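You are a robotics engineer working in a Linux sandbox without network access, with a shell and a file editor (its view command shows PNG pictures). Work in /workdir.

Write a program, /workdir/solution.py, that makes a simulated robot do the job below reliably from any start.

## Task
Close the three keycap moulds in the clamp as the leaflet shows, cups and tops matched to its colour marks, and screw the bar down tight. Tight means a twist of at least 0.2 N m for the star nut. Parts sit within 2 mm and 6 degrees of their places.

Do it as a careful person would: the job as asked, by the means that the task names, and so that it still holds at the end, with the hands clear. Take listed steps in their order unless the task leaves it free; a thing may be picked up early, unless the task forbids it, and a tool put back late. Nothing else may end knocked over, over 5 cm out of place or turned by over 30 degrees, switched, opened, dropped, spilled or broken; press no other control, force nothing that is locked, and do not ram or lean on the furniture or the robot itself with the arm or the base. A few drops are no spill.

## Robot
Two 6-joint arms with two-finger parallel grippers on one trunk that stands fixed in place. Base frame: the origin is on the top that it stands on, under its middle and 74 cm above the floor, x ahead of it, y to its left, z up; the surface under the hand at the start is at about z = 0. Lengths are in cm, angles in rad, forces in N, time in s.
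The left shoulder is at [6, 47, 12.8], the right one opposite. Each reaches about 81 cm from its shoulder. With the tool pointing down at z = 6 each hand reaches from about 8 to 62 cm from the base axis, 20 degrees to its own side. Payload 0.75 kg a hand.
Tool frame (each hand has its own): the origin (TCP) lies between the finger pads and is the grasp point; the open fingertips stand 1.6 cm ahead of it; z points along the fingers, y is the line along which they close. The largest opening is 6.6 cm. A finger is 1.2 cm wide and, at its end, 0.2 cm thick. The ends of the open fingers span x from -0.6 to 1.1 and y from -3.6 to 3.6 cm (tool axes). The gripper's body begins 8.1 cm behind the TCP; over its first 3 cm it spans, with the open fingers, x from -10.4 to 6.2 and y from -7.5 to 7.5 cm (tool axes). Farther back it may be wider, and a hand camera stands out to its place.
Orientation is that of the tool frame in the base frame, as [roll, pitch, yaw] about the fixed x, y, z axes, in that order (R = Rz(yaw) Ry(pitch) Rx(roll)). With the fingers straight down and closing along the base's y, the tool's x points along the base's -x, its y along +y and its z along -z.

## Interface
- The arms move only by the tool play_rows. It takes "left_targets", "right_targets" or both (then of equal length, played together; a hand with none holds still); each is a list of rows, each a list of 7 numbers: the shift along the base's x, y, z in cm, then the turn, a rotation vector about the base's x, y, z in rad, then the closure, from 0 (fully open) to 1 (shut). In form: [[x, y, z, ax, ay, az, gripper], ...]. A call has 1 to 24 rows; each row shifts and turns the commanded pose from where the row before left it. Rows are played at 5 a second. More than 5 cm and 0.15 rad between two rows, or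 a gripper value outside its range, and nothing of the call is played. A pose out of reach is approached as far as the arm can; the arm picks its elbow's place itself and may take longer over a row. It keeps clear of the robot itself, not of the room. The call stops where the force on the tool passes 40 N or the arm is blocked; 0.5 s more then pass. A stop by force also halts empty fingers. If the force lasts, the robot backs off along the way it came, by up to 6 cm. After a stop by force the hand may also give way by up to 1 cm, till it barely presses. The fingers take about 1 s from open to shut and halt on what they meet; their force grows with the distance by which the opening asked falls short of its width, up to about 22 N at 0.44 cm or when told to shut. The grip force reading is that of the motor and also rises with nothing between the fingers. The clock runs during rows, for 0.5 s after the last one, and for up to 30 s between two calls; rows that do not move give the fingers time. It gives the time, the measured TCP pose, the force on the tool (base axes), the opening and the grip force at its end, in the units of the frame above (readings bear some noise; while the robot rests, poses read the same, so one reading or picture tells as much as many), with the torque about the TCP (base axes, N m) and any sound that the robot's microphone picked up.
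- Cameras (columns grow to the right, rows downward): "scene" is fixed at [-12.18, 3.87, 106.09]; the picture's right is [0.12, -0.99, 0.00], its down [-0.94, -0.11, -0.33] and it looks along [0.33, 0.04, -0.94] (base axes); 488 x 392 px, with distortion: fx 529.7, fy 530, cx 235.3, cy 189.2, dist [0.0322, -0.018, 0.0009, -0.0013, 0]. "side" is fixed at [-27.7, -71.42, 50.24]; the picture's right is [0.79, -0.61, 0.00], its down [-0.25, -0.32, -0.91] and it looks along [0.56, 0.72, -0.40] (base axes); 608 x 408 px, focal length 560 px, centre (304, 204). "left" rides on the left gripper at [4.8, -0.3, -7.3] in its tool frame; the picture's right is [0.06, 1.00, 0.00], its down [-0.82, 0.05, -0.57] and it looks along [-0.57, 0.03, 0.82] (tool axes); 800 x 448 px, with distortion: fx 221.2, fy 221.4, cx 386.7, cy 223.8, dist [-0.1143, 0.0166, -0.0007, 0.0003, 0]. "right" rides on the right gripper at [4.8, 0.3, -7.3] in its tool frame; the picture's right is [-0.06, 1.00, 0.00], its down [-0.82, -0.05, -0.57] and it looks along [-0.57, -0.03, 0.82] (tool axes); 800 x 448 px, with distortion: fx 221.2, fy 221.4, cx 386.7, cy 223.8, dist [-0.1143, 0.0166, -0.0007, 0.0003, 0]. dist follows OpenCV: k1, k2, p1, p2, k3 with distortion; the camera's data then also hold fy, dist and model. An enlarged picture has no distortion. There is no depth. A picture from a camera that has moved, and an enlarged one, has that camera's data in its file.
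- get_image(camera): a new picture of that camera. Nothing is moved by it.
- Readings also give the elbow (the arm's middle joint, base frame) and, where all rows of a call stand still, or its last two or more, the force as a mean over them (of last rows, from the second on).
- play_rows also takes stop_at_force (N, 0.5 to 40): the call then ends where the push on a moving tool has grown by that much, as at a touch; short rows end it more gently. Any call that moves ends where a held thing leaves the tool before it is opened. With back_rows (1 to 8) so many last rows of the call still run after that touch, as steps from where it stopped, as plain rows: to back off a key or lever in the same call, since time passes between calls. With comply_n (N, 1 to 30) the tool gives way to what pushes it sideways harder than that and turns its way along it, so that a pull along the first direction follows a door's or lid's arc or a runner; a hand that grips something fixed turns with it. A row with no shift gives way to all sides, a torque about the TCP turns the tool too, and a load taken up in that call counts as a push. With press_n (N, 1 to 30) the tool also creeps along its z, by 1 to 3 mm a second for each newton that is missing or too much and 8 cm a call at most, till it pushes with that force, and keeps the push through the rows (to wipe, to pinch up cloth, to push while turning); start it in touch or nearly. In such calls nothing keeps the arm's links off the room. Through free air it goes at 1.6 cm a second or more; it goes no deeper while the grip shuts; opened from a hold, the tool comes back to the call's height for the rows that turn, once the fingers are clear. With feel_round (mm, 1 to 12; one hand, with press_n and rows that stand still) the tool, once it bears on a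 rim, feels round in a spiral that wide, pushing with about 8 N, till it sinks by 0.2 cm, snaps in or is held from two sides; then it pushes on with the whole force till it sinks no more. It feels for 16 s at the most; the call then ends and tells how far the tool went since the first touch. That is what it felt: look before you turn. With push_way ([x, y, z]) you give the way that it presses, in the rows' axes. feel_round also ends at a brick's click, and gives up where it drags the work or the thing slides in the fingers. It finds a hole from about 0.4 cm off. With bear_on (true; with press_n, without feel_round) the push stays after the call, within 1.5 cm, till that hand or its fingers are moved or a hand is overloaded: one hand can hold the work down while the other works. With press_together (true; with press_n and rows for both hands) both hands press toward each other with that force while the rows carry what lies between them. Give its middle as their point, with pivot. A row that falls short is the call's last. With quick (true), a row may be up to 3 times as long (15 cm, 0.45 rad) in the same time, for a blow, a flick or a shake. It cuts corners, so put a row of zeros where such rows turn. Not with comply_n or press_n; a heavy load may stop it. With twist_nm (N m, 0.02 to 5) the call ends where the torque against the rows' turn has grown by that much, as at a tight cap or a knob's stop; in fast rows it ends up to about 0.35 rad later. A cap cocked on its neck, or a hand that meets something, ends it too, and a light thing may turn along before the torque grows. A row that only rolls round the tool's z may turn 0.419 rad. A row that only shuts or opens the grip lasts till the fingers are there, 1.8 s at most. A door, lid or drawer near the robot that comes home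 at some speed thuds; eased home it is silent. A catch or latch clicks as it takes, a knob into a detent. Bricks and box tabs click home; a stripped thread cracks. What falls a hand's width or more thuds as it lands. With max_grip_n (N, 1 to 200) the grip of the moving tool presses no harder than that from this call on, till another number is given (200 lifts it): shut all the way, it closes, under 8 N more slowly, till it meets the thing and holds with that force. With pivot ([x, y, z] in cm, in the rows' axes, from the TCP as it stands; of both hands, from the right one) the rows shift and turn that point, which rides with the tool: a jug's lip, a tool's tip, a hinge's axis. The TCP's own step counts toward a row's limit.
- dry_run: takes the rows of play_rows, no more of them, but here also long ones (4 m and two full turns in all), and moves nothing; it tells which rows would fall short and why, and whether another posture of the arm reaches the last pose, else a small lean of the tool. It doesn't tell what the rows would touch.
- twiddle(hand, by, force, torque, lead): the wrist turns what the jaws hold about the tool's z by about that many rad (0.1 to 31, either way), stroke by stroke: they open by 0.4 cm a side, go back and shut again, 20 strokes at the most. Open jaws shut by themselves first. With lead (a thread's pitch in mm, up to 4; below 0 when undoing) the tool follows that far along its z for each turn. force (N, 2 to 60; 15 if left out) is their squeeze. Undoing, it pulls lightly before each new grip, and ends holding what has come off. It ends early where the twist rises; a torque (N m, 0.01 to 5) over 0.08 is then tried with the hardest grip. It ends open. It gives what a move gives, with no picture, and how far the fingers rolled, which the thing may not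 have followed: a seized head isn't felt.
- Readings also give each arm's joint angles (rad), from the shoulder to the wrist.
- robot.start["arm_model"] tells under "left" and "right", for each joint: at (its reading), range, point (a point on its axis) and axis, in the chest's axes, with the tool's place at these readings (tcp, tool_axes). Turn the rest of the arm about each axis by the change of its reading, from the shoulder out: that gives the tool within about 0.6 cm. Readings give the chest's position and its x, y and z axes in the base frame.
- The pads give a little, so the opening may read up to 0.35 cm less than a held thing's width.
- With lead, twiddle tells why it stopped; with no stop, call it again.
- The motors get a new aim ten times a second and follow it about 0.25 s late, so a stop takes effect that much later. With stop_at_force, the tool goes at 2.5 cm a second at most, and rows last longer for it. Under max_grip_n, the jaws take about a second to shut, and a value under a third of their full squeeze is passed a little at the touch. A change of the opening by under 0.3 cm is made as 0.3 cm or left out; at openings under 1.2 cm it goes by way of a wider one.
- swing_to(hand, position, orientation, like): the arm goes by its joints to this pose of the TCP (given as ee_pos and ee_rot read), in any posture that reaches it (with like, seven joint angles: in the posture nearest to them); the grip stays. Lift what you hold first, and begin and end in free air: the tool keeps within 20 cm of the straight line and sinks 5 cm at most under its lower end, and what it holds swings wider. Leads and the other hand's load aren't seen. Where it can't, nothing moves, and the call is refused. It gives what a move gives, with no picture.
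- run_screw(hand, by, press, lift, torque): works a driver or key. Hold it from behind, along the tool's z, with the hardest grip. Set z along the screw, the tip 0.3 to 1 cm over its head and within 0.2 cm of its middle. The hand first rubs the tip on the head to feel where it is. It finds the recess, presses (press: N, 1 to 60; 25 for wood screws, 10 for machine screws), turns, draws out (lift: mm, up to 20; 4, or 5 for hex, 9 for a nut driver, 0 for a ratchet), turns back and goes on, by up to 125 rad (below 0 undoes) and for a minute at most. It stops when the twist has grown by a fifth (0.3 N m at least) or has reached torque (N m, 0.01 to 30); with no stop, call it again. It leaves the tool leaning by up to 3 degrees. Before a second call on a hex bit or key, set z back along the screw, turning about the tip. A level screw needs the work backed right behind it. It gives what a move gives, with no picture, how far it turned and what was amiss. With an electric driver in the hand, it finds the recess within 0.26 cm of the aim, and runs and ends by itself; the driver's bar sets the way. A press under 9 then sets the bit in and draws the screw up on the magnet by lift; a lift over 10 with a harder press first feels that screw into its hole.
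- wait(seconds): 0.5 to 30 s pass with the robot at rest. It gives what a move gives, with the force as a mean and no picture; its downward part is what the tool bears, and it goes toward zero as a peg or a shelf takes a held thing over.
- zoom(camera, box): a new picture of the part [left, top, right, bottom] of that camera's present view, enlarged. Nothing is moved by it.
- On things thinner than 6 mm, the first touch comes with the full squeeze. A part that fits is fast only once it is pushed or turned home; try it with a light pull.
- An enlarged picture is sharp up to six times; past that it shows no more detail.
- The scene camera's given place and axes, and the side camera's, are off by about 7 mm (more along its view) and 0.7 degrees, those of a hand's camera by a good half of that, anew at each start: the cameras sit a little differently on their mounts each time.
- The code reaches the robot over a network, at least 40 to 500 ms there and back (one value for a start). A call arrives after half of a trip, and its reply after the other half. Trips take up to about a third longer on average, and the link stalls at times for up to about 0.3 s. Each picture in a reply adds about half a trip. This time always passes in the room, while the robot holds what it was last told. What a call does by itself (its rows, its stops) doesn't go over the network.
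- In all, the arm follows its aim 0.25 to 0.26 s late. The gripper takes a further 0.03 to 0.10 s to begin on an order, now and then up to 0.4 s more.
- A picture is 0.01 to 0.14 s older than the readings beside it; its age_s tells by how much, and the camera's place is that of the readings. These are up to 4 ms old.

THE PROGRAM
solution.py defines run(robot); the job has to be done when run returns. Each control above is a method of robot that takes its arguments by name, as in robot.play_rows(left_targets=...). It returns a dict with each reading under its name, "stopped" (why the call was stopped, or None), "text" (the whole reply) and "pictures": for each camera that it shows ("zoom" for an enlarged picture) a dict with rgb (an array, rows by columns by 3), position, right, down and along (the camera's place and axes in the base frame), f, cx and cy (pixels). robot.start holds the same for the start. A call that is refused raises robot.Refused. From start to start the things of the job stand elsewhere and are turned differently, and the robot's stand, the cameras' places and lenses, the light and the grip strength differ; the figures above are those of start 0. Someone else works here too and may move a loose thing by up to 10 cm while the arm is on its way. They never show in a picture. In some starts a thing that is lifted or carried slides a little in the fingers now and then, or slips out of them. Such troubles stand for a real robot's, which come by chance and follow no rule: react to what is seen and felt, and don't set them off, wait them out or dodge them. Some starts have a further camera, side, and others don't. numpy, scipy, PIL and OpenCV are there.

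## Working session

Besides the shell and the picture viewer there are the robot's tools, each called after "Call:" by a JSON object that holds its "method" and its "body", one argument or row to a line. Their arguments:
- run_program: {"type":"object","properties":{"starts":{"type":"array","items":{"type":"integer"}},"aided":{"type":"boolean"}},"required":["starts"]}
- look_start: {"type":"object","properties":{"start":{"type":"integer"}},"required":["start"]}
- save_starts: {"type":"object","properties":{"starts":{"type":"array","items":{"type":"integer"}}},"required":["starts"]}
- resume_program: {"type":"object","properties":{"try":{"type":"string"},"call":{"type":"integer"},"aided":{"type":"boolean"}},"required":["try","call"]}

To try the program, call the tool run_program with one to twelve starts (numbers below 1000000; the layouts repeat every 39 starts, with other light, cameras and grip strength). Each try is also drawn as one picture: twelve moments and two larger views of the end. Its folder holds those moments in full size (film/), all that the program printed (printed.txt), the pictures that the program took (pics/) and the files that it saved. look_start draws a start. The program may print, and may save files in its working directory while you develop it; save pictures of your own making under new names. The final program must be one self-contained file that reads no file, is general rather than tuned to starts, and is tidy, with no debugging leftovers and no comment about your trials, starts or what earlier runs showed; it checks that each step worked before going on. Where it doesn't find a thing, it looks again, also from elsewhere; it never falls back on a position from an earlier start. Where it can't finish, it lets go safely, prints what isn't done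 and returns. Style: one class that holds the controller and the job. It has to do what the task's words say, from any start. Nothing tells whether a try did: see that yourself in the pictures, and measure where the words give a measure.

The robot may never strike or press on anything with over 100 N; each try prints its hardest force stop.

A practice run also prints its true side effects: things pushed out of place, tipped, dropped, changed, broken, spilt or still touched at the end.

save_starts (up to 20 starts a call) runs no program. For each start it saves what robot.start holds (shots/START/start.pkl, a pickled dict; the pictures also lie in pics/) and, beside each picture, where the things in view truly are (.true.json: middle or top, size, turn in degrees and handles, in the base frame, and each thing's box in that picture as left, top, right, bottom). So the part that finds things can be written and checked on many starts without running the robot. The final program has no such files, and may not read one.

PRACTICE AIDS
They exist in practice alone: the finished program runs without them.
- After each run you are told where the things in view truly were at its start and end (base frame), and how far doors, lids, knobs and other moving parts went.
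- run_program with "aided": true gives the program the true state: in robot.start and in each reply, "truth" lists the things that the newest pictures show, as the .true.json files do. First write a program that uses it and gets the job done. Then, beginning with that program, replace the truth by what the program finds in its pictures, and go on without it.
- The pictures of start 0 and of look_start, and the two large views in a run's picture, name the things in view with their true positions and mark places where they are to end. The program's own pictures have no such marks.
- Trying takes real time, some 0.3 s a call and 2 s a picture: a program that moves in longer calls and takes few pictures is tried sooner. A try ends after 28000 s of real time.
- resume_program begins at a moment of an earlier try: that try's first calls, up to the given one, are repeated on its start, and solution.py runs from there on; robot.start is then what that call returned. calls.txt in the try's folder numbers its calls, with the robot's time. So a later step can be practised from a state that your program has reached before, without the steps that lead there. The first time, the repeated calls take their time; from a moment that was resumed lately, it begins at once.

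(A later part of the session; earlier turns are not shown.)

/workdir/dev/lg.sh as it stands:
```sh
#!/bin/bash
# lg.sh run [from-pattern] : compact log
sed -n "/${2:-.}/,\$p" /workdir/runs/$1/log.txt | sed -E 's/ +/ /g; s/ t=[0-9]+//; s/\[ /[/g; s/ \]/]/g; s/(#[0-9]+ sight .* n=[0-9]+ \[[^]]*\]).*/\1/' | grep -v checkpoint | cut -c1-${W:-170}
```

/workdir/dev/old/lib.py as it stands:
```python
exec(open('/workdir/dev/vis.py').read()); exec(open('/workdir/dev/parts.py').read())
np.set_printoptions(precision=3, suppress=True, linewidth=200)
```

```bash
cd /workdir; cat src/f_survey.py src/g_plan.py
```

```text
    def level(self, arm, view, place):
        """Takes the error of the readings from a thing that stands on the table. Gives the thing's true pose."""
        tool = self.tool(arm, view.read)
        relative = inverse(tool) @ place
        correction = np.r_[0, 0, 0, np.cross(place[:3, 2], (0, 0, 1))]
        correction[2] = -(advanced(tool, correction) @ relative)[2, 3]
        arm.error += self.arm_axes(arm).T @ correction
        place = self.tool(arm, view.read) @ relative
        return upright(*place[:3, 3], yaw_of(place))

    def put(self, thing, place):
        """Notes a new place of a thing, and of what sits on it."""
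        for part in self.parts:
            if part.seated and part.bearer is thing:
                self.put(part, place @ inverse(thing.place) @ part.place)
        thing.place, thing.lost = place, False

    def stacked(self):
        return [part for part in (*self.cups, *self.tops, self.bar) if part.seated]

    @staticmethod
    def stack(parts):
        """The shape of the clamp with these parts seated on it."""
        return stack_of(tuple((part.sort.name, part.x + part.bearer.x, part.sort.seat + part.bearer.sort.seat)
                              for part in parts))

    def sight(self, arm, thing, view, reach, span=0.0, trust=LEVEL):
        """Finds a thing on the table, up to reach cm and span rad from where it was. Tells whether it is there."""
        def together_with(parts):
            return search(self.screen(arm, view, thing, parts), self.stack(parts) if parts else thing.sort.form,
                          turned_copies(thing.sort, thing.place, span), reach, trust)

        found = together_with(self.stacked() if thing is self.clamp else [])
        if found.quality < 0.65 and thing is self.clamp and self.bar.seated:
            found = best_of([found, together_with([*self.cups, *self.tops])])
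        self.note('sight', view, thing, found, colour_of(view, thing.sort, found.place), thing.tint)
        if found.quality < 0.6 or found.count < 60 or tilt_of(found.place) > 0.15:
            return False
        self.put(thing, self.level(arm, view, found.place))
        return True

    # ------------------------------------------------------------ searching

    def scene_view(self, area, detail=13):
        """The scene camera's picture of an area of the table, enlarged piece by piece."""
        whole = view_of(self.scene)
        whole.camera[:3, 3] += self.scene_shift
        grid = [(x, y, 0) for x in np.linspace(*area[:2], 15) for y in np.linspace(*area[2:], 27)]
        pixels, depth = project(whole, grid)
        size = np.array(whole.rgb.shape[1::-1], float)
        pixels = np.clip(pixels, 0, size)
        piece = size * min(whole.f / np.median(depth) / detail, 1)
        first = np.minimum(pixels.min(axis=0), size - piece)
        last = np.maximum(pixels.max(axis=0) - piece, first)
        counts = np.ceil((last - first) / (piece - 4)).astype(int) + 1
        pictures = []
        for corner in product(*(np.linspace(a, b, n) for a, b, n in zip(first, last, counts))):
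            if ((pixels >= corner) & (pixels <= corner + piece)).all(axis=1).any():
                box = [*map(float, corner), *map(float, corner + piece)]
                pictures.append(self.robot.zoom(camera='scene', box=box)['pictures']['zoom'])
        view = view_of(stitched(pictures))
        view.camera[:3, 3] += self.scene_shift
        return view

    def has_colour(self, thing, view, place):
        brightness, *tint = colour_of(view, thing.sort, place)
        if thing.sort.name in ('core', 'nut') and (brightness > 5.0) != (thing.sort.name == 'core'):
            return False
        nearest = min(length(tint - other.tint) for other in self.parts if other.sort is thing.sort)
        return length(tint - thing.tint) <= min(nearest, 0.4)

    def could_be(self, part, view, place):
        """Whether what was found has the part's colour and stands where no other thing is."""
        for other in self.lying([part]):
            centre = carry(inverse(other.place), place[:3, 3])
            if distance_to(other.sort.form.solids[0], np.array([[*centre[:2], 0.4]]))[0] < 0.8:
                return False
        if part.sort.name == 'top' and fit([view], SHAPES['cup'], place, 0.5, LEVEL).quality > 0.72:
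            return False
        return self.has_colour(part, view, place)

    def discover_clamp(self, view, area):
        for found in found_in(view, self.clamp.sort, self.stack(self.stacked()), area)[:1]:
            self.note('discover', view, self.clamp, found)
            yaw = yaw_of(found.place)
            if self.clamp.place is not None:
                yaw = yaw_of(self.clamp.place) + wrap(yaw - yaw_of(self.clamp.place), np.pi)
            else:
                for cup, top in zip(self.cups, self.tops):
                    patch = list(product((cup.x - 0.6, cup.x + 0.6), (-1, 0, 1), [0.8]))
                    cup.tint = top.tint = colour_at(view, carry(found.place, patch))[1:]
            self.put(self.clamp, upright(*found.place[:2, 3], 0, yaw))

    def discover(self, view, area):
        """Takes from the view the places of the things that are missing."""
        if self.clamp.lost:
            self.discover_clamp(view, area)
        for sort in SORTS.values():
            missing = [part for part in self.parts if part.sort is sort and part.lost and not self.clamp.lost]
            for found in found_in(view, sort, sort.form, area) if missing else []:
                for part in missing:
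                    if part.lost and self.could_be(part, view, found.place):
                        self.put(part, upright(*found.place[:2, 3], 0, yaw_of(found.place)))
                        self.note('discovered', sort.name, None, None, part.place[:2, 3], found.quality)

    def survey(self):
        for arm in self.arms:
            self.park(arm)
        view = self.scene_view(TABLE)
        self.discover(view, TABLE)
        leaflet = leaflet_in(view)
        if leaflet is not None:
            self.leaflet = upright(*leaflet[:2, 3], 0, yaw_of(leaflet))
            self.note('leaflet', six(self.leaflet))

    def look_out(self, arm, point, yaw):
        """Takes the hand to where its camera sees a point of the table. Tells whether there is such a place."""
        points, back = self.obstacles(), unit(arm.shoulder[:2] - point[:2])
        for distance, height in product(range(3, 22, 3), (18, 24)):
            tool = upright(*point[:2] + distance * back, height, yaw) @ DOWN
            if self.strain(arm, tool, WIDEST, points, 0) < 1.5:
                self.make_way(arm)
                self.travel(arm, tool)
                return True
        return False

    def find(self, thing):
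        """Looks for a missing thing: with the scene camera, then from place to place with the hands' cameras."""
        if thing.lost:
            self.survey()
        spots = [np.array(spot, float) for spot in product((10, 26, 42), (-36, -12, 12, 36))]
        if thing.place is not None:
            spots = sorted([thing.place[:2, 3], *spots], key=lambda spot: length(spot - thing.place[:2, 3]))
        for x, y in spots:
            arm = self.arms[int(y < 0)]
            if thing.lost and self.look_out(arm, np.array([x, y]), heading(arm.shoulder, (x, y))):
                area = (x - 13, x + 13, y - 15, y + 15)
                self.discover(self.look(arm, list(product(area[:2], area[2:], [0]))), area)
        if thing.lost:
            raise LookupError(f'a {thing.sort.name} is nowhere to be seen')

    def anchor(self, arm):
        """Lays the arm's frame and the scene camera's together, by the clamp, which both see."""
        self.find(self.clamp)
        before = self.clamp.place
        if not self.look_out(arm, before[:2, 3], wrap(yaw_of(before) + np.pi / 2, np.pi)):
            return
        view = self.look(arm, self.surroundings(self.clamp, 4))
        if not self.sight(arm, self.clamp, view, 3.5, 0.2):
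            self.clamp.lost = True
            raise RuntimeError('the clamp is not where it was')
        arm.error[5] -= wrap(yaw_of(self.clamp.place) - yaw_of(before))
        self.clamp.place = upright(*self.clamp.place[:3, 3], yaw_of(before))
        self.sight(arm, self.clamp, view, 1.0)
        shift = self.clamp.place[:3, 3] - before[:3, 3]
        self.note('anchor', arm.name, shift, None, arm.error)
        self.scene_shift += shift
        for part in self.lying([self.clamp]):
            part.place = pose(shift) @ part.place
        if self.leaflet is not None:
            self.leaflet = pose(shift) @ self.leaflet

    # ------------------------------------------------------------ choosing a hand and a grip

    def strain(self, arm, tool, opening, points, hover=6.0):
        """What speaks against this pose of a hand and the way down to it; infinite where it cannot be taken."""
        far = max(stretch(arm.shoulder, raised(tool, height)) for height in (0, hover))
        if far > 59.3 or abs(roll(arm.shoulder, tool)) > ROLL_LIMIT:
            return np.inf
        fingers, body = self.room(arm, tool, finger_solids(opening), points)
        body = min(body, self.room(arm, raised(tool, hover), finger_solids(opening), points)[1])
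        if fingers < 0.1 or body < 0.5:
            return np.inf
        missed = sum(length(difference(tool, other) * [1, 1, 1, 10, 10, 10]) < 1.8 for other in arm.missed)
        return (max(far - 55, 0) ** 2 * 0.3 + 3 * max(1.0 - fingers, 0) ** 2 + max(3 - body, 0) ** 2
                + 0.1 * abs(roll(arm.shoulder, tool)) + 4 * missed)

    def grips(self, arm, part, place, points, any_way=False):
        """The ways in which an arm can take a part that lies at a place, the best first."""
        sort, options = part.sort, []
        turns = np.arange(0, 2 * np.pi - 0.01, sort.period)
        quarters = range(len(sort.widths)) if any_way else [0]
        for angle, quarter, lean in product(turns, quarters, LEANS if any_way else [0]):
            grip = grip_on(sort, quarter, lean)
            grip.tool = upright(yaw=angle) @ grip.tool
            strain, grip.opening = min((self.strain(arm, place @ grip.tool, opening, points) + extra, opening)
                                       for extra, opening in ((0, grip.opening), (0.7, grip.width + 0.8)))
            grip.cost = strain + 5 * abs(lean)
            options.append(grip)
        return sorted((grip for grip in options if grip.cost < np.inf), key=lambda grip: grip.cost)

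    def seat_of(self, part):
        return part.bearer.place @ upright(x=part.x, z=part.sort.seat)

    def seating(self, arm, part):
        """The cost and the pose of the better way for an arm to hold a part at its seat."""
        points = self.obstacles([self.clamp, *(other for other in self.parts if other.seated or other is part)])
        tools = [self.seat_of(part) @ upright(yaw=angle) @ grip_on(part.sort).tool for angle in (0, np.pi)]
        return min(((self.strain(arm, tool, WIDEST, points, part.sort.entry + 2), tool) for tool in tools),
                   key=lambda option: option[0])

    def direct_plan(self, part):
        points, best = self.obstacles([part]), Record(cost=np.inf)
        for arm in self.arms:
            cost, tool = self.seating(arm, part)
            for grip in self.grips(arm, part, part.place, points)[:1] if cost < best.cost else []:
                if cost + grip.cost < best.cost:
                    best = Record(cost=cost + grip.cost, arm=arm, grip=grip, tool=tool, spot=None)
        return best

    def free_spots(self, arm, part, points):
        """Free places on the table that an arm reaches, with their costs, the best first."""
        low, solid, spots = points[points[:, 2] < 8] * [1, 1, 0] + [0, 0, 0.3], part.sort.form.solids[0], []
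        for x, y, yaw in product(range(10, 42, 2), range(-30, 31, 2), np.arange(0, part.sort.period - 0.01, np.pi / 6)):
            far, spot = stretch(arm.shoulder, upright(x, y, 6) @ DOWN), upright(x, y, 0, yaw)
            if far < 57.5:
                near = low[abs(low[:, :2] - (x, y)).max(axis=1) < 17]
                free = distance_to(solid, carry(inverse(spot), near)).min(initial=9)
                if free > 1.2:
                    spots.append((max(3.5 - free, 0) ** 2 + 0.3 * max(far - 55, 0) ** 2
                                  + 0.03 * length(spot[:2, 3] - part.place[:2, 3]), spot))
        return sorted(spots, key=lambda option: option[0])

    def relay_plan(self, part):
        """A way to lay the part where it can be taken to its seat."""
        points, best = self.obstacles([part]), Record(cost=np.inf)
        seats = [self.seating(arm, part)[0] for arm in self.arms]
        taker = self.arms[int(np.argmin(seats))]
        takes = [(arm, self.grips(arm, part, part.place, points, any_way=True)[:6]) for arm in self.arms]
        for cost, spot in self.free_spots(taker, part, points):
            if cost + min((grips[0].cost for _, grips in takes if grips), default=np.inf) >= best.cost - 0.5:
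                break
            for (arm, grips), angle in product(takes, np.arange(0, 2 * np.pi - 0.01, part.sort.period)):
                for grip in grips:
                    tool = spot @ upright(yaw=angle) @ grip.tool
                    if cost + grip.cost < best.cost and stretch(arm.shoulder, tool) < 59:
                        total = cost + grip.cost + self.strain(arm, tool, grip.opening, points, 3)
                        if total < best.cost:
                            total += min((each.cost for each in self.grips(taker, part, spot, points)), default=np.inf)
                        if total < best.cost:
                            best = Record(cost=total, arm=arm, grip=grip, tool=tool, spot=spot)
        best.cost += min(seats)
        return best

    def plan(self, part):
        direct = self.direct_plan(part)
        if direct.cost < 6:
            return direct
        relay = self.relay_plan(part)
        return relay if relay.cost + 3 < direct.cost else direct

    def share_out(self, parts):
        """Gives each of several like parts the seat that it is most easily brought to."""
        places = [part.place for part in parts]

        def total(order):
            for part, place in zip(parts, order):
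                part.place = place
            return sum(min(self.direct_plan(part).cost, 20) for part in parts)

        total(min(permutations(places), key=total))
```

```bash
cd /workdir; cat src/h_parts.py
```

```text
    # ------------------------------------------------------------ taking a part

    def holds(self, arm):
        return 0.6 * arm.plan.grip.width < self.gap(arm) < 1.45 * arm.plan.grip.width

    def held_form(self, arm):
        """The shape of what the hand holds; cups and tops give in the grip."""
        sort, grip = arm.load.sort, arm.plan.grip
        share = min((self.gap(arm) + 0.08) / grip.width, 1) if sort.name in ('cup', 'top') else 1
        return squeezed(sort.form, (share, 1, 1) if grip.quarter else (1, share, 1))

    def look_at_seat(self, arm, part, *more):
        seat = self.seat_of(part)
        return self.look(arm, np.vstack([carry(seat, list(product((-4, 4), (-4, 4), (-seat[2, 3], 1.5)))), *more]))

    def sight_on_clamp(self, arm, part, reach):
        """Finds a part that stands on the clamp, in its seat or not. Tells whether it is there."""
        view = self.look_at_seat(arm, part, self.surroundings(part, reach))
        self.sight(arm, self.clamp, view, reach, 0.02, LEVEL if reach > 1 else NEAR)
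        places = [part.place, self.seat_of(part) @ upright(yaw=self.turns_off_seat(part, part.place))]
        found = search(self.screen(arm, view, part), part.sort.form, places, reach, LOOSE)
        self.note('on clamp', view, part, found, 'REL', self.rel(part, found.place))
        if found.quality < 0.55:
            return False
        self.put(part, found.place)
        return True

    def locate(self, arm, part, reach, span=0.0):
        """Finds a part near where it was, or notes that it is lost."""
        if part.place[2, 3] > 0.5:
            part.lost = not self.sight_on_clamp(arm, part, reach)
        else:
            view = self.look(arm, self.surroundings(part, reach + 0.4))
            part.lost = not (self.sight(arm, part, view, reach, span)
                             and self.has_colour(part, self.screen(arm, view, part), part.place))
        if part.lost:
            raise RuntimeError(f'the {part.sort.name} is not where it was')

    def pick(self, part, plan):
        arm, grip = plan.arm, plan.grip
        self.make_way(arm)
        self.travel(arm, raised(part.place @ grip.tool, 6))
        self.set_gap(arm, WIDEST)
        self.locate(arm, part, 2.5, 0.2)
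        self.set_gap(arm, grip.opening)
        self.steer(arm, raised(part.place @ grip.tool, part.sort.height - part.sort.tips + 0.9), 0.2, 0.3, 0.02)
        self.locate(arm, part, 0.7)
        goal = part.place @ grip.tool
        self.steer(arm, raised(goal, part.sort.height - part.sort.tips + 0.4), 0.15, 0.6, 0.02, tries=3)
        self.steer(arm, raised(goal, 0.4), 0.12, 0.3, 0.02, tries=3)
        self.steer(arm, goal, 0.1, 0.1, 0.02, tries=4)
        self.note('at grip', self.err(arm, goal), self.force(arm))
        if length(difference(goal, self.tool(arm))[:3] * [1, 1, 0.8]) > 0.35:
            arm.missed.append(goal)
            raise RuntimeError(f'the fingers have not got round the {part.sort.name}')
        self.set_gap(arm, 0)
        self.note('gap', self.gap(arm), self.reading[f'{arm.name}_finger_force'])
        arm.load, arm.plan, arm.hold, part.seated = part, plan, inverse(self.tool(arm)) @ part.place, False
        self.rise(arm, 3)
        self.check_hold(arm)

    def close_ups(self, arm, place=None):
        """Pictures of the two ends of the bar, as held or at a place, the one under the camera first."""
        ends = carry(self.tool(arm) @ arm.hold if place is None else place, [(x, 0, 1) for x in STUDS])
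        return [self.look(arm, end + list(product((-1.5, 1.5), repeat=3)))
                for end in sorted(ends, key=lambda end: length(end - self.tool(arm)[:3, 3]))]

    def check_hold(self, arm, view=None):
        """Measures how the part sits between the fingers."""
        part, form = arm.load, self.held_form(arm)
        view = self.screen(arm, view or self.look(arm, self.surroundings(part, 0.8, self.tool(arm) @ arm.hold)), part)
        views, tool = [view, *(self.close_ups(arm) if part is self.bar else [])], self.tool(arm, view.read)
        for each in views:
            each.camera, each.solids = view.camera, view.solids

        def near(places, reach):
            if part is not self.bar:
                return search(view, form, places, reach, LOOSE)
            return best_of(fit(views, form, start, 0.3, BAR_IN_HAND)
                           for place in places for start in (place, slid(views[1], form, place, 2 * reach)))

        found = near([tool @ arm.hold], 0.5)
        if found.quality < 0.7:
            depths, step = ((0, 0.5), 0.03) if part is self.bar else ((-0.3, 0.3, 0.9), 0.1)
            swung = [tool @ pose((0, 0, depth), turn((0, k * step, 0))) @ arm.hold for k in range(-6, 7) for depth in depths]
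            found = best_of([found, near(swung, 1.0)])
        self.note('hold', view, part, found, np.round(difference(inverse(tool) @ found.place, arm.hold) * [10, 10, 10, 57, 57, 57], 1))
        if found.quality < 0.5:
            raise RuntimeError(f'the {part.sort.name} cannot be made out between the fingers')
        arm.hold = inverse(tool) @ found.place

    # ------------------------------------------------------------ setting it down

    def sink(self, arm, height):
        """Goes straight down through the air, and notes what the force reads on that way."""
        self.nudge(arm, np.r_[0, 0, -height, 0, 0, 0])
        arm.free = min(self.push_on(arm), 5)

    def lower(self, arm, goal, beyond=0.3):
        """Lowers the tool in short steps, kept over the goal, till it is borne. Gives its height over the goal."""
        error, stalls = difference(goal, self.tool(arm)), 0
        while error[2] < beyond - 0.05 and stalls < 3 and not self.borne(arm):
            before = error[2]
            drop = min(beyond - error[2], 0.4 if length(error[:2]) < 0.12 else 0.2)
            stopped = self.nudge(arm, np.r_[error[:2] * 0.7, -drop, error[3:] * 0.5])
            error = difference(goal, self.tool(arm))
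            stalls = 3 if stopped else stalls + 1 if error[2] - before < 0.06 else 0
            self.note('lower', self.err(arm, goal), self.force(arm))
        return -error[2]

    def let_go(self, arm):
        part = arm.load
        self.relax(arm)
        part.place, arm.load = self.tool(arm) @ arm.hold, None
        self.set_gap(arm, arm.plan.grip.width + 0.8)
        self.rise(arm, 3.5)

    def lay_down(self, arm, spot):
        """Lays the held part on the table; spot is the pose that it is to have there."""
        part = arm.load
        self.travel(arm, raised(spot @ inverse(arm.hold), 2.2))
        self.check_hold(arm)
        goal = spot @ inverse(arm.hold)
        self.steer(arm, raised(goal, 2.0), 0.3, 0.3, 0.02, tries=2)
        self.sink(arm, 0.8)
        self.lower(arm, goal, 1.0)
        self.let_go(arm)
        part.place = upright(*part.place[:2, 3], 0, yaw_of(part.place))

    def turns_off_seat(self, part, place):
        """The turn from the seat to the nearest pose in which the part fits there as well."""
        yaw = wrap(yaw_of(place) - yaw_of(self.seat_of(part)))
        return yaw if part.sort.name == 'nut' else yaw - wrap(yaw, part.sort.period)

    def seating_pose(self, arm, tool):
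        """The pose of the tool, nearest to the given one, that puts the held part into its seat."""
        part = arm.load
        return self.seat_of(part) @ upright(yaw=self.turns_off_seat(part, tool @ arm.hold)) @ inverse(arm.hold)

    def aim(self, arm, *search_options):
        """Looks at the held part and its seat. Tells whether the clamp was seen."""
        part, bearer = arm.load, arm.load.bearer
        view = self.look_at_seat(arm, part, self.surroundings(part, 0.4, self.tool(arm) @ arm.hold))
        self.check_hold(arm, view)
        if not self.sight(arm, self.clamp, view, *search_options):
            return False
        if part is self.bar:
            views = [self.screen(arm, each, bearer) for each in self.close_ups(arm, self.seat_of(part))]
            found = best_of(fit(views, STUD_ENDS, swivelled(bearer.place, x, angle), 0.06, IN_PLACE)
                            for x, angle in product(STUDS, (-0.007, -0.0035, 0, 0.0035, 0.007)))
            for view in views: self.note('studs', view, bearer, found, six(inverse(bearer.place) @ found.place))
        else:
            found = fit([self.screen(arm, view, bearer)], bearer.sort.form, bearer.place, 0.15, IN_PLACE)
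            self.note('bearer', view, bearer, found, six(inverse(bearer.place) @ found.place))
        self.put(bearer, found.place)
        return True

    def hover(self, arm):
        """Brings the part to just above its seat, by way of a place from which the seat is seen; the bar by two."""
        part, above, seen = arm.load, arm.load.sort.entry + 1.7, []
        tool = self.seating(arm, part)[1]
        for aside in PEEKS.get(part.sort.name, ((0, 0, -1), (-1, 0, -5))):
            if len(seen) < (2 if part is self.bar else 1):
                self.travel(arm, raised(self.seating_pose(arm, tool), above) @ pose(aside))
                if self.aim(arm, 2.0, 0.04):
                    seen.append(self.clamp.place)
        if not seen:
            self.clamp.lost = True
            raise RuntimeError('the clamp is not where it was')
        between = difference(seen[0], seen[-1]) / 2
        if length(between) < 0.15:
            self.put(self.clamp, advanced(seen[-1], between))
        self.steer(arm, raised(self.seating_pose(arm, tool), above), 0.25, 0.25, 0.02, tries=2)
        self.sink(arm, 0.8)

    def ends_of_bar(self, place):
        """How high the bar is above its seat at each stud."""
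        ends = carry(inverse(self.seat_of(self.bar)) @ place, [(x, 0, 0) for x in STUDS])
        self.note('ENDS', (ends[np.argsort(ends[:, 0])] - [(x, 0, 0) for x in STUDS]).ravel().round(2) * 10)
        return ends[np.argsort(ends[:, 0]), 2]

    def thread_on(self, arm, goal):
        """Lowers the bar over the studs, and works it past their steps. Tells whether both have gone in."""
        self.lower(arm, goal, -1.45)
        self.check_hold(arm)
        if self.ends_of_bar(self.tool(arm) @ arm.hold).max() > 1.95:
            return False
        for attempt in range(5):
            self.lower(arm, self.seating_pose(arm, goal), 0.5)
            self.check_hold(arm)
            ends = self.ends_of_bar(self.tool(arm) @ arm.hold)
            if ends.max() < 0.17:
                break
            if ends.min() > 0.1 or attempt % 2:
                self.play(arm, [np.zeros(6)] * 2, press_n=6, feel_round=3)
            else:
                x, y = map(float, self.tops[-ends.argmin()].place[:2, 3] - self.tool(arm)[:2, 3])
                for angle in (0.035, -0.07, 0.035):
                    self.spin(arm, angle, 0.006, pivot=[x, y, 0.0])
        return True

    def insert(self, arm):
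        """Lowers the held part into its seat, with a few tries. Tells whether it went in."""
        part, entry = arm.load, arm.load.sort.entry
        for attempt in range(4):
            self.hover(arm)
            if part is not self.bar:
                self.aim(arm, 0.4, 0.0, KNOWN)
            goal = self.seating_pose(arm, self.tool(arm))
            self.steer(arm, raised(goal, entry + 0.45), 0.07, 0.15, 0.005, tries=10)
            self.note('hovering', attempt, None, None, self.err(arm, goal), self.force(arm), arm.free)
            if self.thread_on(arm, goal) if part is self.bar else self.lower(arm, goal) < 0.4 * entry:
                return True
            self.relax(arm)
            self.rise(arm, difference(goal, self.tool(arm))[2] + entry + 2)
            self.check_hold(arm)
        return False

    def sits(self, part):
        """Whether the part, as last seen, is in its seat; the bar may be left for the nuts to press down."""
        error = difference(part.place, self.seat_of(part) @ upright(yaw=self.turns_off_seat(part, part.place)))
        if part is self.bar:
            return length(error[:2]) < 0.5 and self.ends_of_bar(part.place).max() < 0.7
        return length(error[:2]) < 0.25 and error[2] < 0.18 and length(error[3:]) < 0.1

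    def attempt(self, part):
        """Takes a part one step on its way: to where it is better taken, or into its seat."""
        self.find(self.clamp)
        self.find(part)
        arm = next((arm for arm in self.arms if arm.load is part), None)
        if arm is None:
            plan = self.plan(part)
            self.note('PLAN', part.sort.name, None, None, plan.cost, plan.cost < np.inf and (plan.arm.name, plan.grip.lean, plan.spot is not None))
            if plan.cost == np.inf:
                part.lost = True
                raise RuntimeError(f'neither hand can get at the {part.sort.name}')
            self.pick(part, plan)
            arm = plan.arm
        if arm.plan.spot is not None:
            return self.lay_down(arm, arm.plan.tool @ inverse(arm.plan.grip.tool))
        if self.seating(arm, part)[0] == np.inf:
            return self.put_aside(arm)
        self.checkpoint(f'held{part.sort.name}{self.robot.n}'); self.note
        if not self.insert(arm):
            return self.put_aside(arm)
        self.let_go(arm)
        self.set_gap(arm, WIDEST)
        self.locate(arm, part, 0.5)
        part.seated = self.sits(part)

    def put_aside(self, arm):
        """Lays the held part on a free piece of the table."""
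        part, points = arm.load, self.obstacles()
        for _, spot in self.free_spots(arm, part, points):
            for angle in np.arange(0, 2 * np.pi - 0.01, part.sort.period):
                turned = spot @ upright(yaw=angle)
                if self.strain(arm, turned @ arm.plan.grip.tool, arm.plan.grip.opening, points, 3) < 3:
                    return self.lay_down(arm, turned)
        raise LookupError(f'there is no room to lay the {part.sort.name} down')

    def recover(self):
        """After a mishap: notes what the hands have lost, and takes them up out of the work."""
        for arm in self.arms:
            if arm.load and not self.holds(arm):
                arm.load.place, arm.load.lost, arm.load = upright(*self.tool(arm)[:2, 3]), True, None
            if self.tool(arm)[2, 3] < 11:
                if not arm.load and arm.closure == 1:
                    self.set_gap(arm, self.gap(arm) + 1)
                self.rise(arm, 12 - self.tool(arm)[2, 3])

    def persist(self, step, done, what, tries=10):
        """Repeats a step, through mishaps, till it is done."""
        for _ in range(tries):
            try:
                step()
            except (RuntimeError, self.robot.Refused) as mishap:
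                print(f'Trying again: {mishap}.')
                self.note('MISHAP', mishap)
                self.recover()
            if done():
                return
        raise LookupError(f'{what} did not succeed in {tries} tries')
```

```bash
cd /workdir; cat src/i_nuts.py src/j_job.py src/z_run.py
```

```text
    # ------------------------------------------------------------ screwing the nuts down

    def on_nut(self, arm, nut, angle):
        """The pose of the tool on a nut, rolled so far out of the plane of its arm."""
        centre = nut.place[:3, 3] + (0, 0, 0.15)
        return upright(*centre, heading(arm.shoulder, centre) + angle) @ grip_on(nut.sort).tool

    def rolled(self, arm):
        return roll(arm.shoulder, self.tool(arm))

    def strokes_for(self, nut):
        """The arm that best turns a nut, and the rolls between which it has room to."""
        points, options = self.obstacles([self.clamp, *self.parts]), []
        rolls = np.linspace(-2.6, 2.6, 27)
        for arm in self.arms:
            strains = [self.strain(arm, self.on_nut(arm, nut, angle), WIDEST, points, 3) for angle in rolls]
            options += [(max(strains[low:high + 1]) + 20 / (rolls[high] - rolls[low]), arm.name, rolls[high], rolls[low])
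                        for low, high in combinations(range(len(rolls)), 2) if high - low > 3]
        cost, name, start, end = min(options)
        if cost == np.inf:
            raise LookupError('neither hand has room to turn a nut')
        return self.arms[name == 'right'], start, end

    def spin(self, arm, angle, pace, **options):
        """Rolls the tool about its own axis; a positive angle screws down."""
        count = int(abs(angle) / pace) + 1
        return self.play(arm, [np.r_[0, 0, 0, arm.axis * angle / count]] * count, **options)

    def sight_nut(self, arm, nut, reach=0.8):
        """Measures where the clamp has got to, and how a nut stands on its stud."""
        view = self.look_at_seat(arm, nut, self.surroundings(nut, reach))
        if not (reach < 1 and self.sight(arm, self.clamp, view, reach, 0.04, NEAR)
                or self.sight(arm, self.clamp, view, 2.5, 0.2)):
            self.clamp.lost = True
            raise RuntimeError('the clamp is not where it was')
        places = turned_copies(nut.sort, nut.place, 1)
        found = search(self.screen(arm, view, nut), nut.sort.form, places, 0.5, ON_STUD)
        self.note('nut', view, nut, found, 'REL', self.rel(nut, found.place))
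        if found.quality < 0.55:
            raise RuntimeError('a nut cannot be made out on its stud')
        nut.place = upright(*found.place[:3, 3], yaw_of(found.place))

    def go_to_nut(self, nut):
        """Brings an open hand over a nut. Gives the arm and the rolls between which its strokes go."""
        self.find(self.clamp)
        arm, start, end = self.strokes_for(nut)
        self.checkpoint(f'screw{self.robot.n}'); self.note('SCREW', arm.name, start, None, end)
        self.make_way(arm)
        self.travel(arm, raised(self.on_nut(arm, nut, start), 3))
        self.command_anew(arm)
        self.set_gap(arm, WIDEST)
        self.sight_nut(arm, nut, 2.0)
        self.steer(arm, raised(self.on_nut(arm, nut, start), 1.3), 0.3, 0.3, 0.02, tries=2)
        self.sight_nut(arm, nut)
        return arm, start, end

    def take_nut(self, arm, nut, off_axis):
        goal = self.on_nut(arm, nut, self.rolled(arm)) @ pose((-off_axis, 0, 0))
        if not self.steer(arm, goal, 0.07, 0.12, 0.012):
            self.steer(arm, goal, 0.14, 0.16, 0.02)
        self.set_gap(arm, 0)
        self.note('shut', self.err(arm, goal), self.gap(arm), None, self.force(arm))
        if not 2.3 < self.gap(arm) < 3.1:
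            raise RuntimeError('the fingers have missed a nut')

    def run_down(self, nut):
        """Spins a nut, held on the tool's axis, till it is just above the bar. A cocked nut is turned back."""
        arm, start, end = self.go_to_nut(nut)
        for _ in range(int(45 / (start - end))):
            if nut.place[2, 3] < NUT_DOWN:
                break
            self.take_nut(arm, nut, 0)
            stopped = self.spin(arm, self.rolled(arm) - end, 0.4, twist_nm=0.25)
            if stopped and nut.place[2, 3] > NUT_DOWN + 0.2:
                self.spin(arm, self.rolled(arm) - start, 0.14)
            self.note('spun', self.rolled(arm), self.gap(arm), None, self.force(arm))
            self.set_gap(arm, 5.5)
            if stopped:
                break
            self.spin(arm, self.rolled(arm) - start, 0.4)
            self.sight_nut(arm, nut)
        self.rise(arm, 4)

    def turn_firmly(self, arm, nut, step):
        """Turns the hand by a step about the stud. Gives how far the nut went on its thread, and the twist."""
        before = yaw_of(nut.place) - yaw_of(self.clamp.place)
        x, y = map(float, nut.place[:2, 3] - self.tool(arm)[:2, 3])
        self.spin(arm, step, 0.14, pivot=[x, y, 0.0])
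        twist = self.reading[f'{arm.name}_ft_torque'][2]
        self.sight_nut(arm, nut)
        gain = before - yaw_of(nut.place) + yaw_of(self.clamp.place)
        self.note('firm', step, wrap(gain - step / 2, nut.sort.period) + step / 2, None, self.gap(arm), self.force(arm), self.rolled(arm))
        return wrap(gain - step / 2, nut.sort.period) + step / 2, twist

    def tighten_one(self):
        """Gives the higher of the loose nuts a stroke, held in the middle of the pads, till the fingers slide on it.

        A nut is driven home with a push on it, and then tried without. It is tight once it has stood fast against
        the whole twist, with neither nut turning since.
        """
        nut = max((nut for nut in self.nuts if not nut.tight), key=lambda nut: (not nut.home, nut.place[2, 3]))
        arm, _, end = self.go_to_nut(nut)
        self.take_nut(arm, nut, PAD_MIDDLE)
        lowest = self.on_nut(arm, nut, 0)[2, 3] - 0.25
        pushed = gained = slipped = twist = withstood = 0.0
        while slipped < 0.26 and self.rolled(arm) > end + 0.2:
            while not nut.home and pushed < 2.5 and self.push_on(arm) < 6 and self.tool(arm)[2, 3] > lowest:
                self.play(arm, [np.r_[0, 0, -0.3, 0, 0, 0]])
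                pushed += 0.3
            step = 0.1 if nut.home else 0.16 if twist > 0.22 else 0.36
            gain, twist = self.turn_firmly(arm, nut, step)
            gained, slipped = gained + gain, slipped + step - gain
            withstood = max(withstood, twist) if gain < step / 2 else 0.0
            nut.home &= gained < 0.3
        self.play(arm, [np.r_[0, 0, pushed, 0, 0, 0]])
        self.set_gap(arm, 5.5)
        self.rise(arm, 4)
        if gained > 0.1:
            nut.home = withstood > 0 and not nut.home
            for each in self.nuts:
                each.tight = False
        else:
            nut.home = nut.tight = withstood > TIGHT + WRIST_FRICTION and nut.place[2, 3] < NUT_DOWN
        self.note('STROKE', nut.x, gained, None, slipped, withstood, nut.place[2, 3], nut.home, nut.tight)

    # ------------------------------------------------------------ the job

    def get_ready(self):
        for arm in self.arms:
            start = self.tool(arm)
            back = upright(min(start[0, 3], 28), start[1, 3], 25) @ DOWN
            self.follow(arm, sweep_between(arm.shoulder, start, back) + sweep_between(arm.shoulder, back, self.parking(arm)))
            self.calibrate(arm)
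        for arm in self.arms:
            self.persist(lambda: self.anchor(arm), lambda: not self.clamp.lost, 'finding the clamp')

    def close_moulds(self):
        for group in (self.cups, self.cores, self.tops, [self.bar], self.nuts):
            for part in group:
                self.persist(lambda: self.find(part), lambda: not part.lost, f'finding a {part.sort.name}')
            if group is self.cores or group is self.nuts:
                self.share_out(group)
            for part in sorted(group, key=lambda part: self.direct_plan(part).cost):
                self.persist(lambda: self.attempt(part), lambda: part.seated, f'seating a {part.sort.name}')
                self.note('SEATED', part.sort.name); self.checkpoint(f'{part.sort.name}{self.robot.n}')

    def screw_down(self):
        for nut in self.nuts:
            self.persist(lambda: self.run_down(nut), lambda: nut.place[2, 3] < NUT_DOWN, 'running a nut down', 4)
        self.persist(self.tighten_one, lambda: all(nut.tight for nut in self.nuts), 'tightening the nuts', 30)

    def withdraw(self):
        """Lays down what a hand still holds, and takes both hands clear."""
        self.recover()
        for arm in self.arms:
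            try:
                if arm.load:
                    self.put_aside(arm)
                self.park(arm)
            except TROUBLES + (self.robot.Refused,) as trouble:
                print(f'The {arm.name} hand stays where it is: {trouble}.')
                if arm.load:
                    self.sink(arm, 0.5)
                    self.lower(arm, raised(self.tool(arm), -(self.tool(arm) @ arm.hold)[2, 3]))
                    self.let_go(arm)

    def report(self):
        left = [f'a {part.sort.name} is not in its place' for part in self.parts if not part.seated]
        left += ['a nut is not known to be tight' for nut in self.nuts if not nut.tight]
        print(f'Not done: {"; ".join(left)}.' if left else 'The moulds are closed and both nuts are tight.')

    def run(self):
        for stage in ((self.get_ready, self.close_moulds, self.screw_down), (self.withdraw,)):
            try:
                for step in stage:
                    step()
            except TROUBLES + (self.robot.Refused,) as trouble:
                print(f'Giving up: {trouble}.')
        self.report()


def run(robot):
    MouldCloser(robot).run()
```

```bash
cd /workdir; dev/lg.sh 057_start60 'PLAN.*bar' | head -40; echo; dev/lg.sh 057_start75 | head -50
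```

```text
[535] PLAN bar 5.85308095199437 ('right', 0.35, True)
[541] #130 sight bar [33.37 -0.12 0.68 0.1 -0.08 89.24] q=0.90 n=251 [0.28 0.78 0.83 0.85 1.62 0.12]
[544] #131 sight bar [33.5 -0.2 -0.05 0.01 0.09 88.88] q=0.90 n=249 [0.26 0.72 0.6 0.62 1.6 0.11]
[552] at grip [0.8 -0.5 0.2 0.4 -0.3 -0.2] [-4.9 -7.4 -0.1 0.05 -0.04 -0.05]
[553] gap 0.0 25.1
[554] MISHAP the bar is not in the right hand
[568] discovered bar [32.98 0.002] 0.8256570499524273
[568] leaflet [38.81 18.47 0. -0. -0. -90.65]
[568] PLAN bar 5.108563876633306 ('right', 0.5, True)
[572] #132 sight bar [33.56 -0.18 0.15 -0.01 -0.01 88.94] q=0.91 n=252 [0.29 1. 0.76 0.98 1.64 0.13]
[575] #133 sight bar [33.74 -0.28 0.03 -0.36 0.64 88.53] q=0.87 n=247 [0.26 0.99 0.61 0.69 1.59 0.11]
[581] at grip [-0.2 -0.1 0.3 0.5 -0.4 -0.2] [5.1 6.2 -1.1 -0.04 0.08 0.06]
[582] gap 0.0 25.1
[583] MISHAP the bar is not in the right hand
[597] discovered bar [32.981 0.003] 0.8279864172464532
[597] leaflet [39.03 18.57 0. -0. -0. -92.62]
[597] PLAN bar 5.843378617481809 ('right', 0.35, True)
[602] #134 sight bar [33.36 -0.01 -0.13 0.19 -0.31 89.34] q=0.89 n=251 [0.29 0.8 0.97 0.93 1.63 0.13]
[605] #135 sight bar [33.54 -0.15 0.08 -0.35 0.75 88.88] q=0.89 n=249 [0.25 0.71 0.56 0.55 1.52 0.11]
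[610] at grip [-0.6 -0.2 0.5 0.2 -0.4 -0.2] [0.5 0.4 -3.5 0.04 -0.04 -0.06]
[611] gap 0.0 25.3
[612] MISHAP the bar is not in the right hand
[626] discovered bar [32.977 0.003] 0.8268996012370233
[626] leaflet [39.04 18.57 0. -0. -0. -92.6]
[626] PLAN bar 5.855785867912636 ('right', 0.35, True)
[630] #136 sight bar [33.39 0.08 -0.1 0.35 -0.35 89.36] q=0.88 n=251 [0.28 0.79 1.02 0.94 1.63 0.13]
[635] #137 sight bar [33.55 -0.11 0.11 -0.24 0.46 88.92] q=0.88 n=249 [0.25 0.69 0.59 0.55 1.54 0.1]
[640] at grip [-0.6 0.3 0.6 0.4 -0.4 -0.3] [2.8 4.7 -1.9 -0.08 0.04 0.05]
[641] gap 0.0 25.0
[642] MISHAP the bar is not in the right hand
[656] discovered bar [32.979 0.003] 0.8277704840812765
[656] leaflet [39.03 18.57 0. -0. -0. -92.61]
[656] PLAN bar 5.853268071182693 ('right', 0.35, True)
[661] #138 sight bar [33.42 0.11 -0.07 0.28 -0.37 89.4] q=0.88 n=251 [0.29 0.79 1.11 0.96 1.64 0.13]
[665] #139 sight bar [33.58 -0.11 0.08 -0.26 0.37 88.94] q=0.89 n=249 [0.25 0.71 0.57 0.55 1.53 0.11]
[668] at grip [0.2 -0.6 0.1 0.5 -0.9 -0.3] [-3. -4.5 -0.4 -0.05 0.06 0.04]
[669] gap 0.0 25.3
[670] MISHAP the bar is not in the right hand
[684] discovered bar [32.976 0.003] 0.827504287836633
[684] leaflet [38.75 18.87 0. -0. -0. -93.42]

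[4] calibrated 0.9537309484313479
[8] calibrated 0.964425437745603
[20] #1 discover clamp [17.43 -23.76 -0.17 0.73 0.11 146.77] q=0.81 n=1238 [0.57 0.32 1.75 0.29 0.32 0.07]
[20] discovered cup [26.017 29.983] 0.7935223447633605
[20] discovered cup [34.685 34.92] 0.7881928029213028
[20] discovered cup [20.529 19.066] 0.7860150366952435
[20] discovered core [12.572 1.29] 0.8062936974548796
[20] discovered core [7.779 19.284] 0.7679480068391528
[20] discovered core [11.116 -7.149] 0.7587358943998561
[20] discovered top [19.366 5.312] 0.9099255621207644
[20] discovered top [18.565 -10.482] 0.9072491640610154
[20] discovered top [44.476 -9.42] 0.8998360163521987
[20] discovered bar [30.46 8.849] 0.8508843949197545
[20] discovered nut [19.778 29.35] 0.8505234813305143
[20] discovered nut [25.027 -7.219] 0.8468483876447837
[20] leaflet [43.18 23.96 0. 0. 0. -88.28]
[24] #2 sight clamp [20.91 -24.83 -0.06 0.36 1.32 146.27] q=0.63 n=66 [1.42 1.8 4.92 1.58 1.64 0.6]
[24] #3 sight clamp [21.54 -24.62 -0. 0.05 0.14 147.39] q=0.72 n=64 [1.15 1.69 4.94 1.65 1.66 0.46]
[24] anchor left [4.132 -0.832 -0.] [0. 0. 0.339 0.013 0.015 0.009]
[31] #4 sight clamp [22.58 -25.41 -0.03 0.27 -1.84 148.61] q=0.48 n=1268 [0.15 0.23 0.55 0.44 0.44 0.19]
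[31] MISHAP the clamp is not where it was
[45] #5 discover clamp [21.56 -24.59 -0.18 0.7 0.02 146.79] q=0.80 n=1238 [0.59 0.33 1.81 0.31 0.33 0.07]
[45] leaflet [47.23 23.08 0. 0. 0. -88.37]
[47] #6 sight clamp [22.57 -25.48 0.15 0.25 -0.44 148.58] q=0.49 n=1262 [0.15 0.23 0.53 0.45 0.45 0.18]
[47] MISHAP the clamp is not where it was
[61] #7 discover clamp [21.56 -24.59 -0.18 0.72 0.02 146.8] q=0.80 n=1238 [0.59 0.33 1.81 0.31 0.33 0.07]
[61] leaflet [47.24 23.08 0. 0. 0. -88.31]
[64] #8 sight clamp [22.55 -25.5 0.21 -0.47 -0.13 148.35] q=0.48 n=1264 [0.16 0.23 0.54 0.44 0.46 0.18]
[64] MISHAP the clamp is not where it was
[77] #9 discover clamp [21.55 -24.58 -0.17 0.66 0.02 146.8] q=0.80 n=1238 [0.59 0.33 1.8 0.3 0.33 0.07]
[77] leaflet [47.23 23.08 0. 0. 0. -88.4]
[79] #10 sight clamp [22.57 -25.52 0.25 -0.28 0.21 148.35] q=0.48 n=1263 [0.16 0.24 0.56 0.45 0.44 0.19]
[79] MISHAP the clamp is not where it was
[92] #11 discover clamp [21.55 -24.58 -0.17 0.65 0.01 146.8] q=0.80 n=1238 [0.59 0.33 1.81 0.31 0.33 0.07]
[92] leaflet [47.27 23.13 0. 0. 0. -88.53]
[94] #12 sight clamp [22.55 -25.52 0.26 -0.14 0.21 148.33] q=0.48 n=1265 [0.16 0.23 0.54 0.43 0.44 0.19]
[94] MISHAP the clamp is not where it was
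[107] #13 discover clamp [21.56 -24.59 -0.18 0.61 0.01 146.79] q=0.80 n=1238 [0.6 0.33 1.82 0.31 0.33 0.07]
[107] leaflet [47.27 23.11 0. 0. 0. -88.49]
[109] #14 sight clamp [22.55 -25.54 0.26 0.02 0.37 148.37] q=0.48 n=1268 [0.16 0.23 0.56 0.45 0.45 0.18]
[109] MISHAP the clamp is not where it was
[122] #15 discover clamp [21.55 -24.58 -0.17 0.64 0.03 146.8] q=0.80 n=1238 [0.59 0.33 1.81 0.31 0.33 0.07]
[122] leaflet [47.25 23.1 0. 0. 0. -88.4]
[125] #16 sight clamp [22.56 -25.48 0.17 0.72 -0.2 148.64] q=0.48 n=1261 [0.16 0.23 0.54 0.44 0.47 0.19]
[125] MISHAP the clamp is not where it was
[139] #17 discover clamp [21.56 -24.59 -0.18 0.72 0. 146.8] q=0.80 n=1238 [0.59 0.33 1.81 0.31 0.33 0.07]
[139] leaflet [47.23 23.08 0. 0. 0. -88.31]
[142] #18 sight clamp [22.57 -25.47 0.06 0.35 -1.23 148.59] q=0.48 n=1260 [0.16 0.23 0.57 0.46 0.45 0.19]
[142] MISHAP the clamp is not where it was
[156] #19 discover clamp [21.56 -24.59 -0.19 0.7 0.01 146.79] q=0.80 n=1238 [0.59 0.33 1.8 0.31 0.33 0.07]
```

```bash
cd /workdir; cat dev/devtail.py; cat dev/lib.py | head -60; cat /tmp/c.py
```

```text
# ================================================================ development only
import pickle, time, sys, os
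np.set_printoptions(precision=3, suppress=True, linewidth=200)
def _overlay(view, items, r=10):
    im=np.ascontiguousarray(view.rgb.astype(np.uint8)[...,::-1])
    for form,place in items:
        pts,px,nm=edges_in(view,form,place)
        if len(px)==0: continue
        off,st=steps_across(view,px,nm,5)
        o,s,sc=pick_steps(off,st,np.zeros(len(px)),1.3)
        for p,q in zip(px,sc):
            cv2.circle(im,tuple(np.rint(p*8).astype(int)),r,(0,255,0) if q>0.4 else (0,0,255),-1,cv2.LINE_AA,3)
    return im
KEEP=False
class Counter:
    def __init__(s,robot): s.r=robot; s.n=0; s.start=robot.start; s.Refused=robot.Refused
    def __getattr__(s,k):
        f=getattr(s.r,k)
        def g(**kw):
            s.n+=1; return f(**kw)
        return g
def six(M): return np.r_[M[:3,3],np.degrees(turn_of(M))].round(2)
class Dev(MouldCloser):
    def log(s,*a):
        with open('log.txt','a') as f: print(f'[{s.robot.n} t={s.reading["time"]:.0f}]',*a,file=f)
    def note(s,tag,view=None,thing=None,found=None,*more):
        if not hasattr(found,'quality'): return s.log(tag,*[x for x in (view,thing,found,*more) if x is not None])
        s.k=getattr(s,'k',0)+1
        s.log(f'#{s.k}',tag,thing.sort.name,six(found.place),f'q={found.quality:.2f} n={found.count}',(found.spread*[10,10,10,57,57,57]).round(2),*more)
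        os.makedirs('ov',exist_ok=True)
        if KEEP or found.quality<0.6: pickle.dump(dict(jpg=cv2.imencode('.jpg',view.rgb.astype(np.uint8),[1,97])[1],f=view.f,centre=view.centre,camera=view.camera,solids=view.solids,name=thing.sort.name,stack=tuple((p.sort.name,p.x+p.bearer.x,p.sort.seat+p.bearer.sort.seat) for p in s.stacked()),found=found.place,place=thing.place),open(f'ov/{s.k:03d}_{tag}_{thing.sort.name}.pkl','wb'))
        cv2.imwrite(f'ov/{s.k:03d}_{tag}_{thing.sort.name}.jpg',_overlay(view,[(STUD_ENDS if tag=='studs' else s.stack(s.stacked()) if thing is s.clamp and tag!='bearer' else next((s.held_form(a) for a in s.arms if a.load is thing),thing.sort.form),found.place)]))
    def checkpoint(s,name):
        d={k:v for k,v in s.__dict__.items() if k!='robot'}
        pickle.dump(d,open(f'ck_{name}.pkl','wb')); s.log('checkpoint',name)
    @classmethod
    def restore(cls,robot,path):
        s=cls.__new__(cls); s.__dict__.update(pickle.load(open(path,'rb'))); s.robot=robot
        for t in [s.clamp,*s.parts]: t.sort=SORTS[t.sort.name]
        for a in s.arms: vars(a).setdefault('missed',[])
        if 'left_ee_pos' in robot.start: s.reading=robot.start
        return s
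    def force(s,arm): return np.r_[s.reading[f'{arm.name}_wrist_force'],s.reading[f'{arm.name}_ft_torque']]
    def err(s,arm,goal): return (difference(goal,s.tool(arm))*[10,10,10,57.3,57.3,57.3]).round(1)
    def rel(s,part,place): return six(inverse(s.seat_of(part)@upright(yaw=s.turns_off_seat(part,place)))@place)
import glob as _g
_src=''.join(open(_f).read() for _f in sorted(_g.glob('/workdir/src/[a-z]_*.py'))); open('/tmp/all.py','w').write(_src); exec(compile(_src,'/tmp/all.py','exec')); MouldCloser.note=lambda *a:None
np.set_printoptions(precision=3, suppress=True, linewidth=200)
import pickle,json
def six(M): return np.r_[M[:3,3],np.degrees(turn_of(M))].round(2)
def load_view(p):
    d=pickle.load(open(p,'rb')); rgb=cv2.imdecode(d['jpg'],1).astype(np.float32)
    return Record(rgb=rgb,tone=np.log(cv2.GaussianBlur(rgb,(0,0),0.8)+20),**{k:d[k] for k in('f','centre','camera','solids','name','found','place')})
def load_pic(p):
    j=json.load(open(p[:-4]+'.json')); j['rgb']=cv2.imread(p)[...,::-1]; return view_of(j)
def overlay(view, items, r=10):
    im=np.ascontiguousarray(view.rgb.astype(np.uint8)[...,::-1])
    for form,place in items:
        pts,px,nm=edges_in(view,form,place)
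        if len(px)==0: continue
        off,st=steps_across(view,px,nm,5)
        o,s,sc=pick_steps(off,st,np.zeros(len(px)),1.3)
        for p,q in zip(px,sc):
            cv2.circle(im,tuple(np.rint(p*8).astype(int)),r,(0,255,0) if q>0.4 else (0,0,255),-1,cv2.LINE_AA,3)
    return im
import re,sys,numpy as np
for r in sys.argv[1:]:
    print('==',r); cur=[];g=0
    for l in open(f'/workdir/runs/{r}/log.txt'):
        if ' firm ' in l:
            w=re.sub(r'[][]',' ',l).split()[3:]; g+=float(w[1]); cur.append('%.1f:%.2f/%.0f'%(g,float(w[8]),float(w[5])))
        if 'STROKE' in l:
            w=l.split()[3:]; print('  ',w[0],*(cur[-11:] if g<4.5 else cur[1::3])); cur=[]; g=0
```

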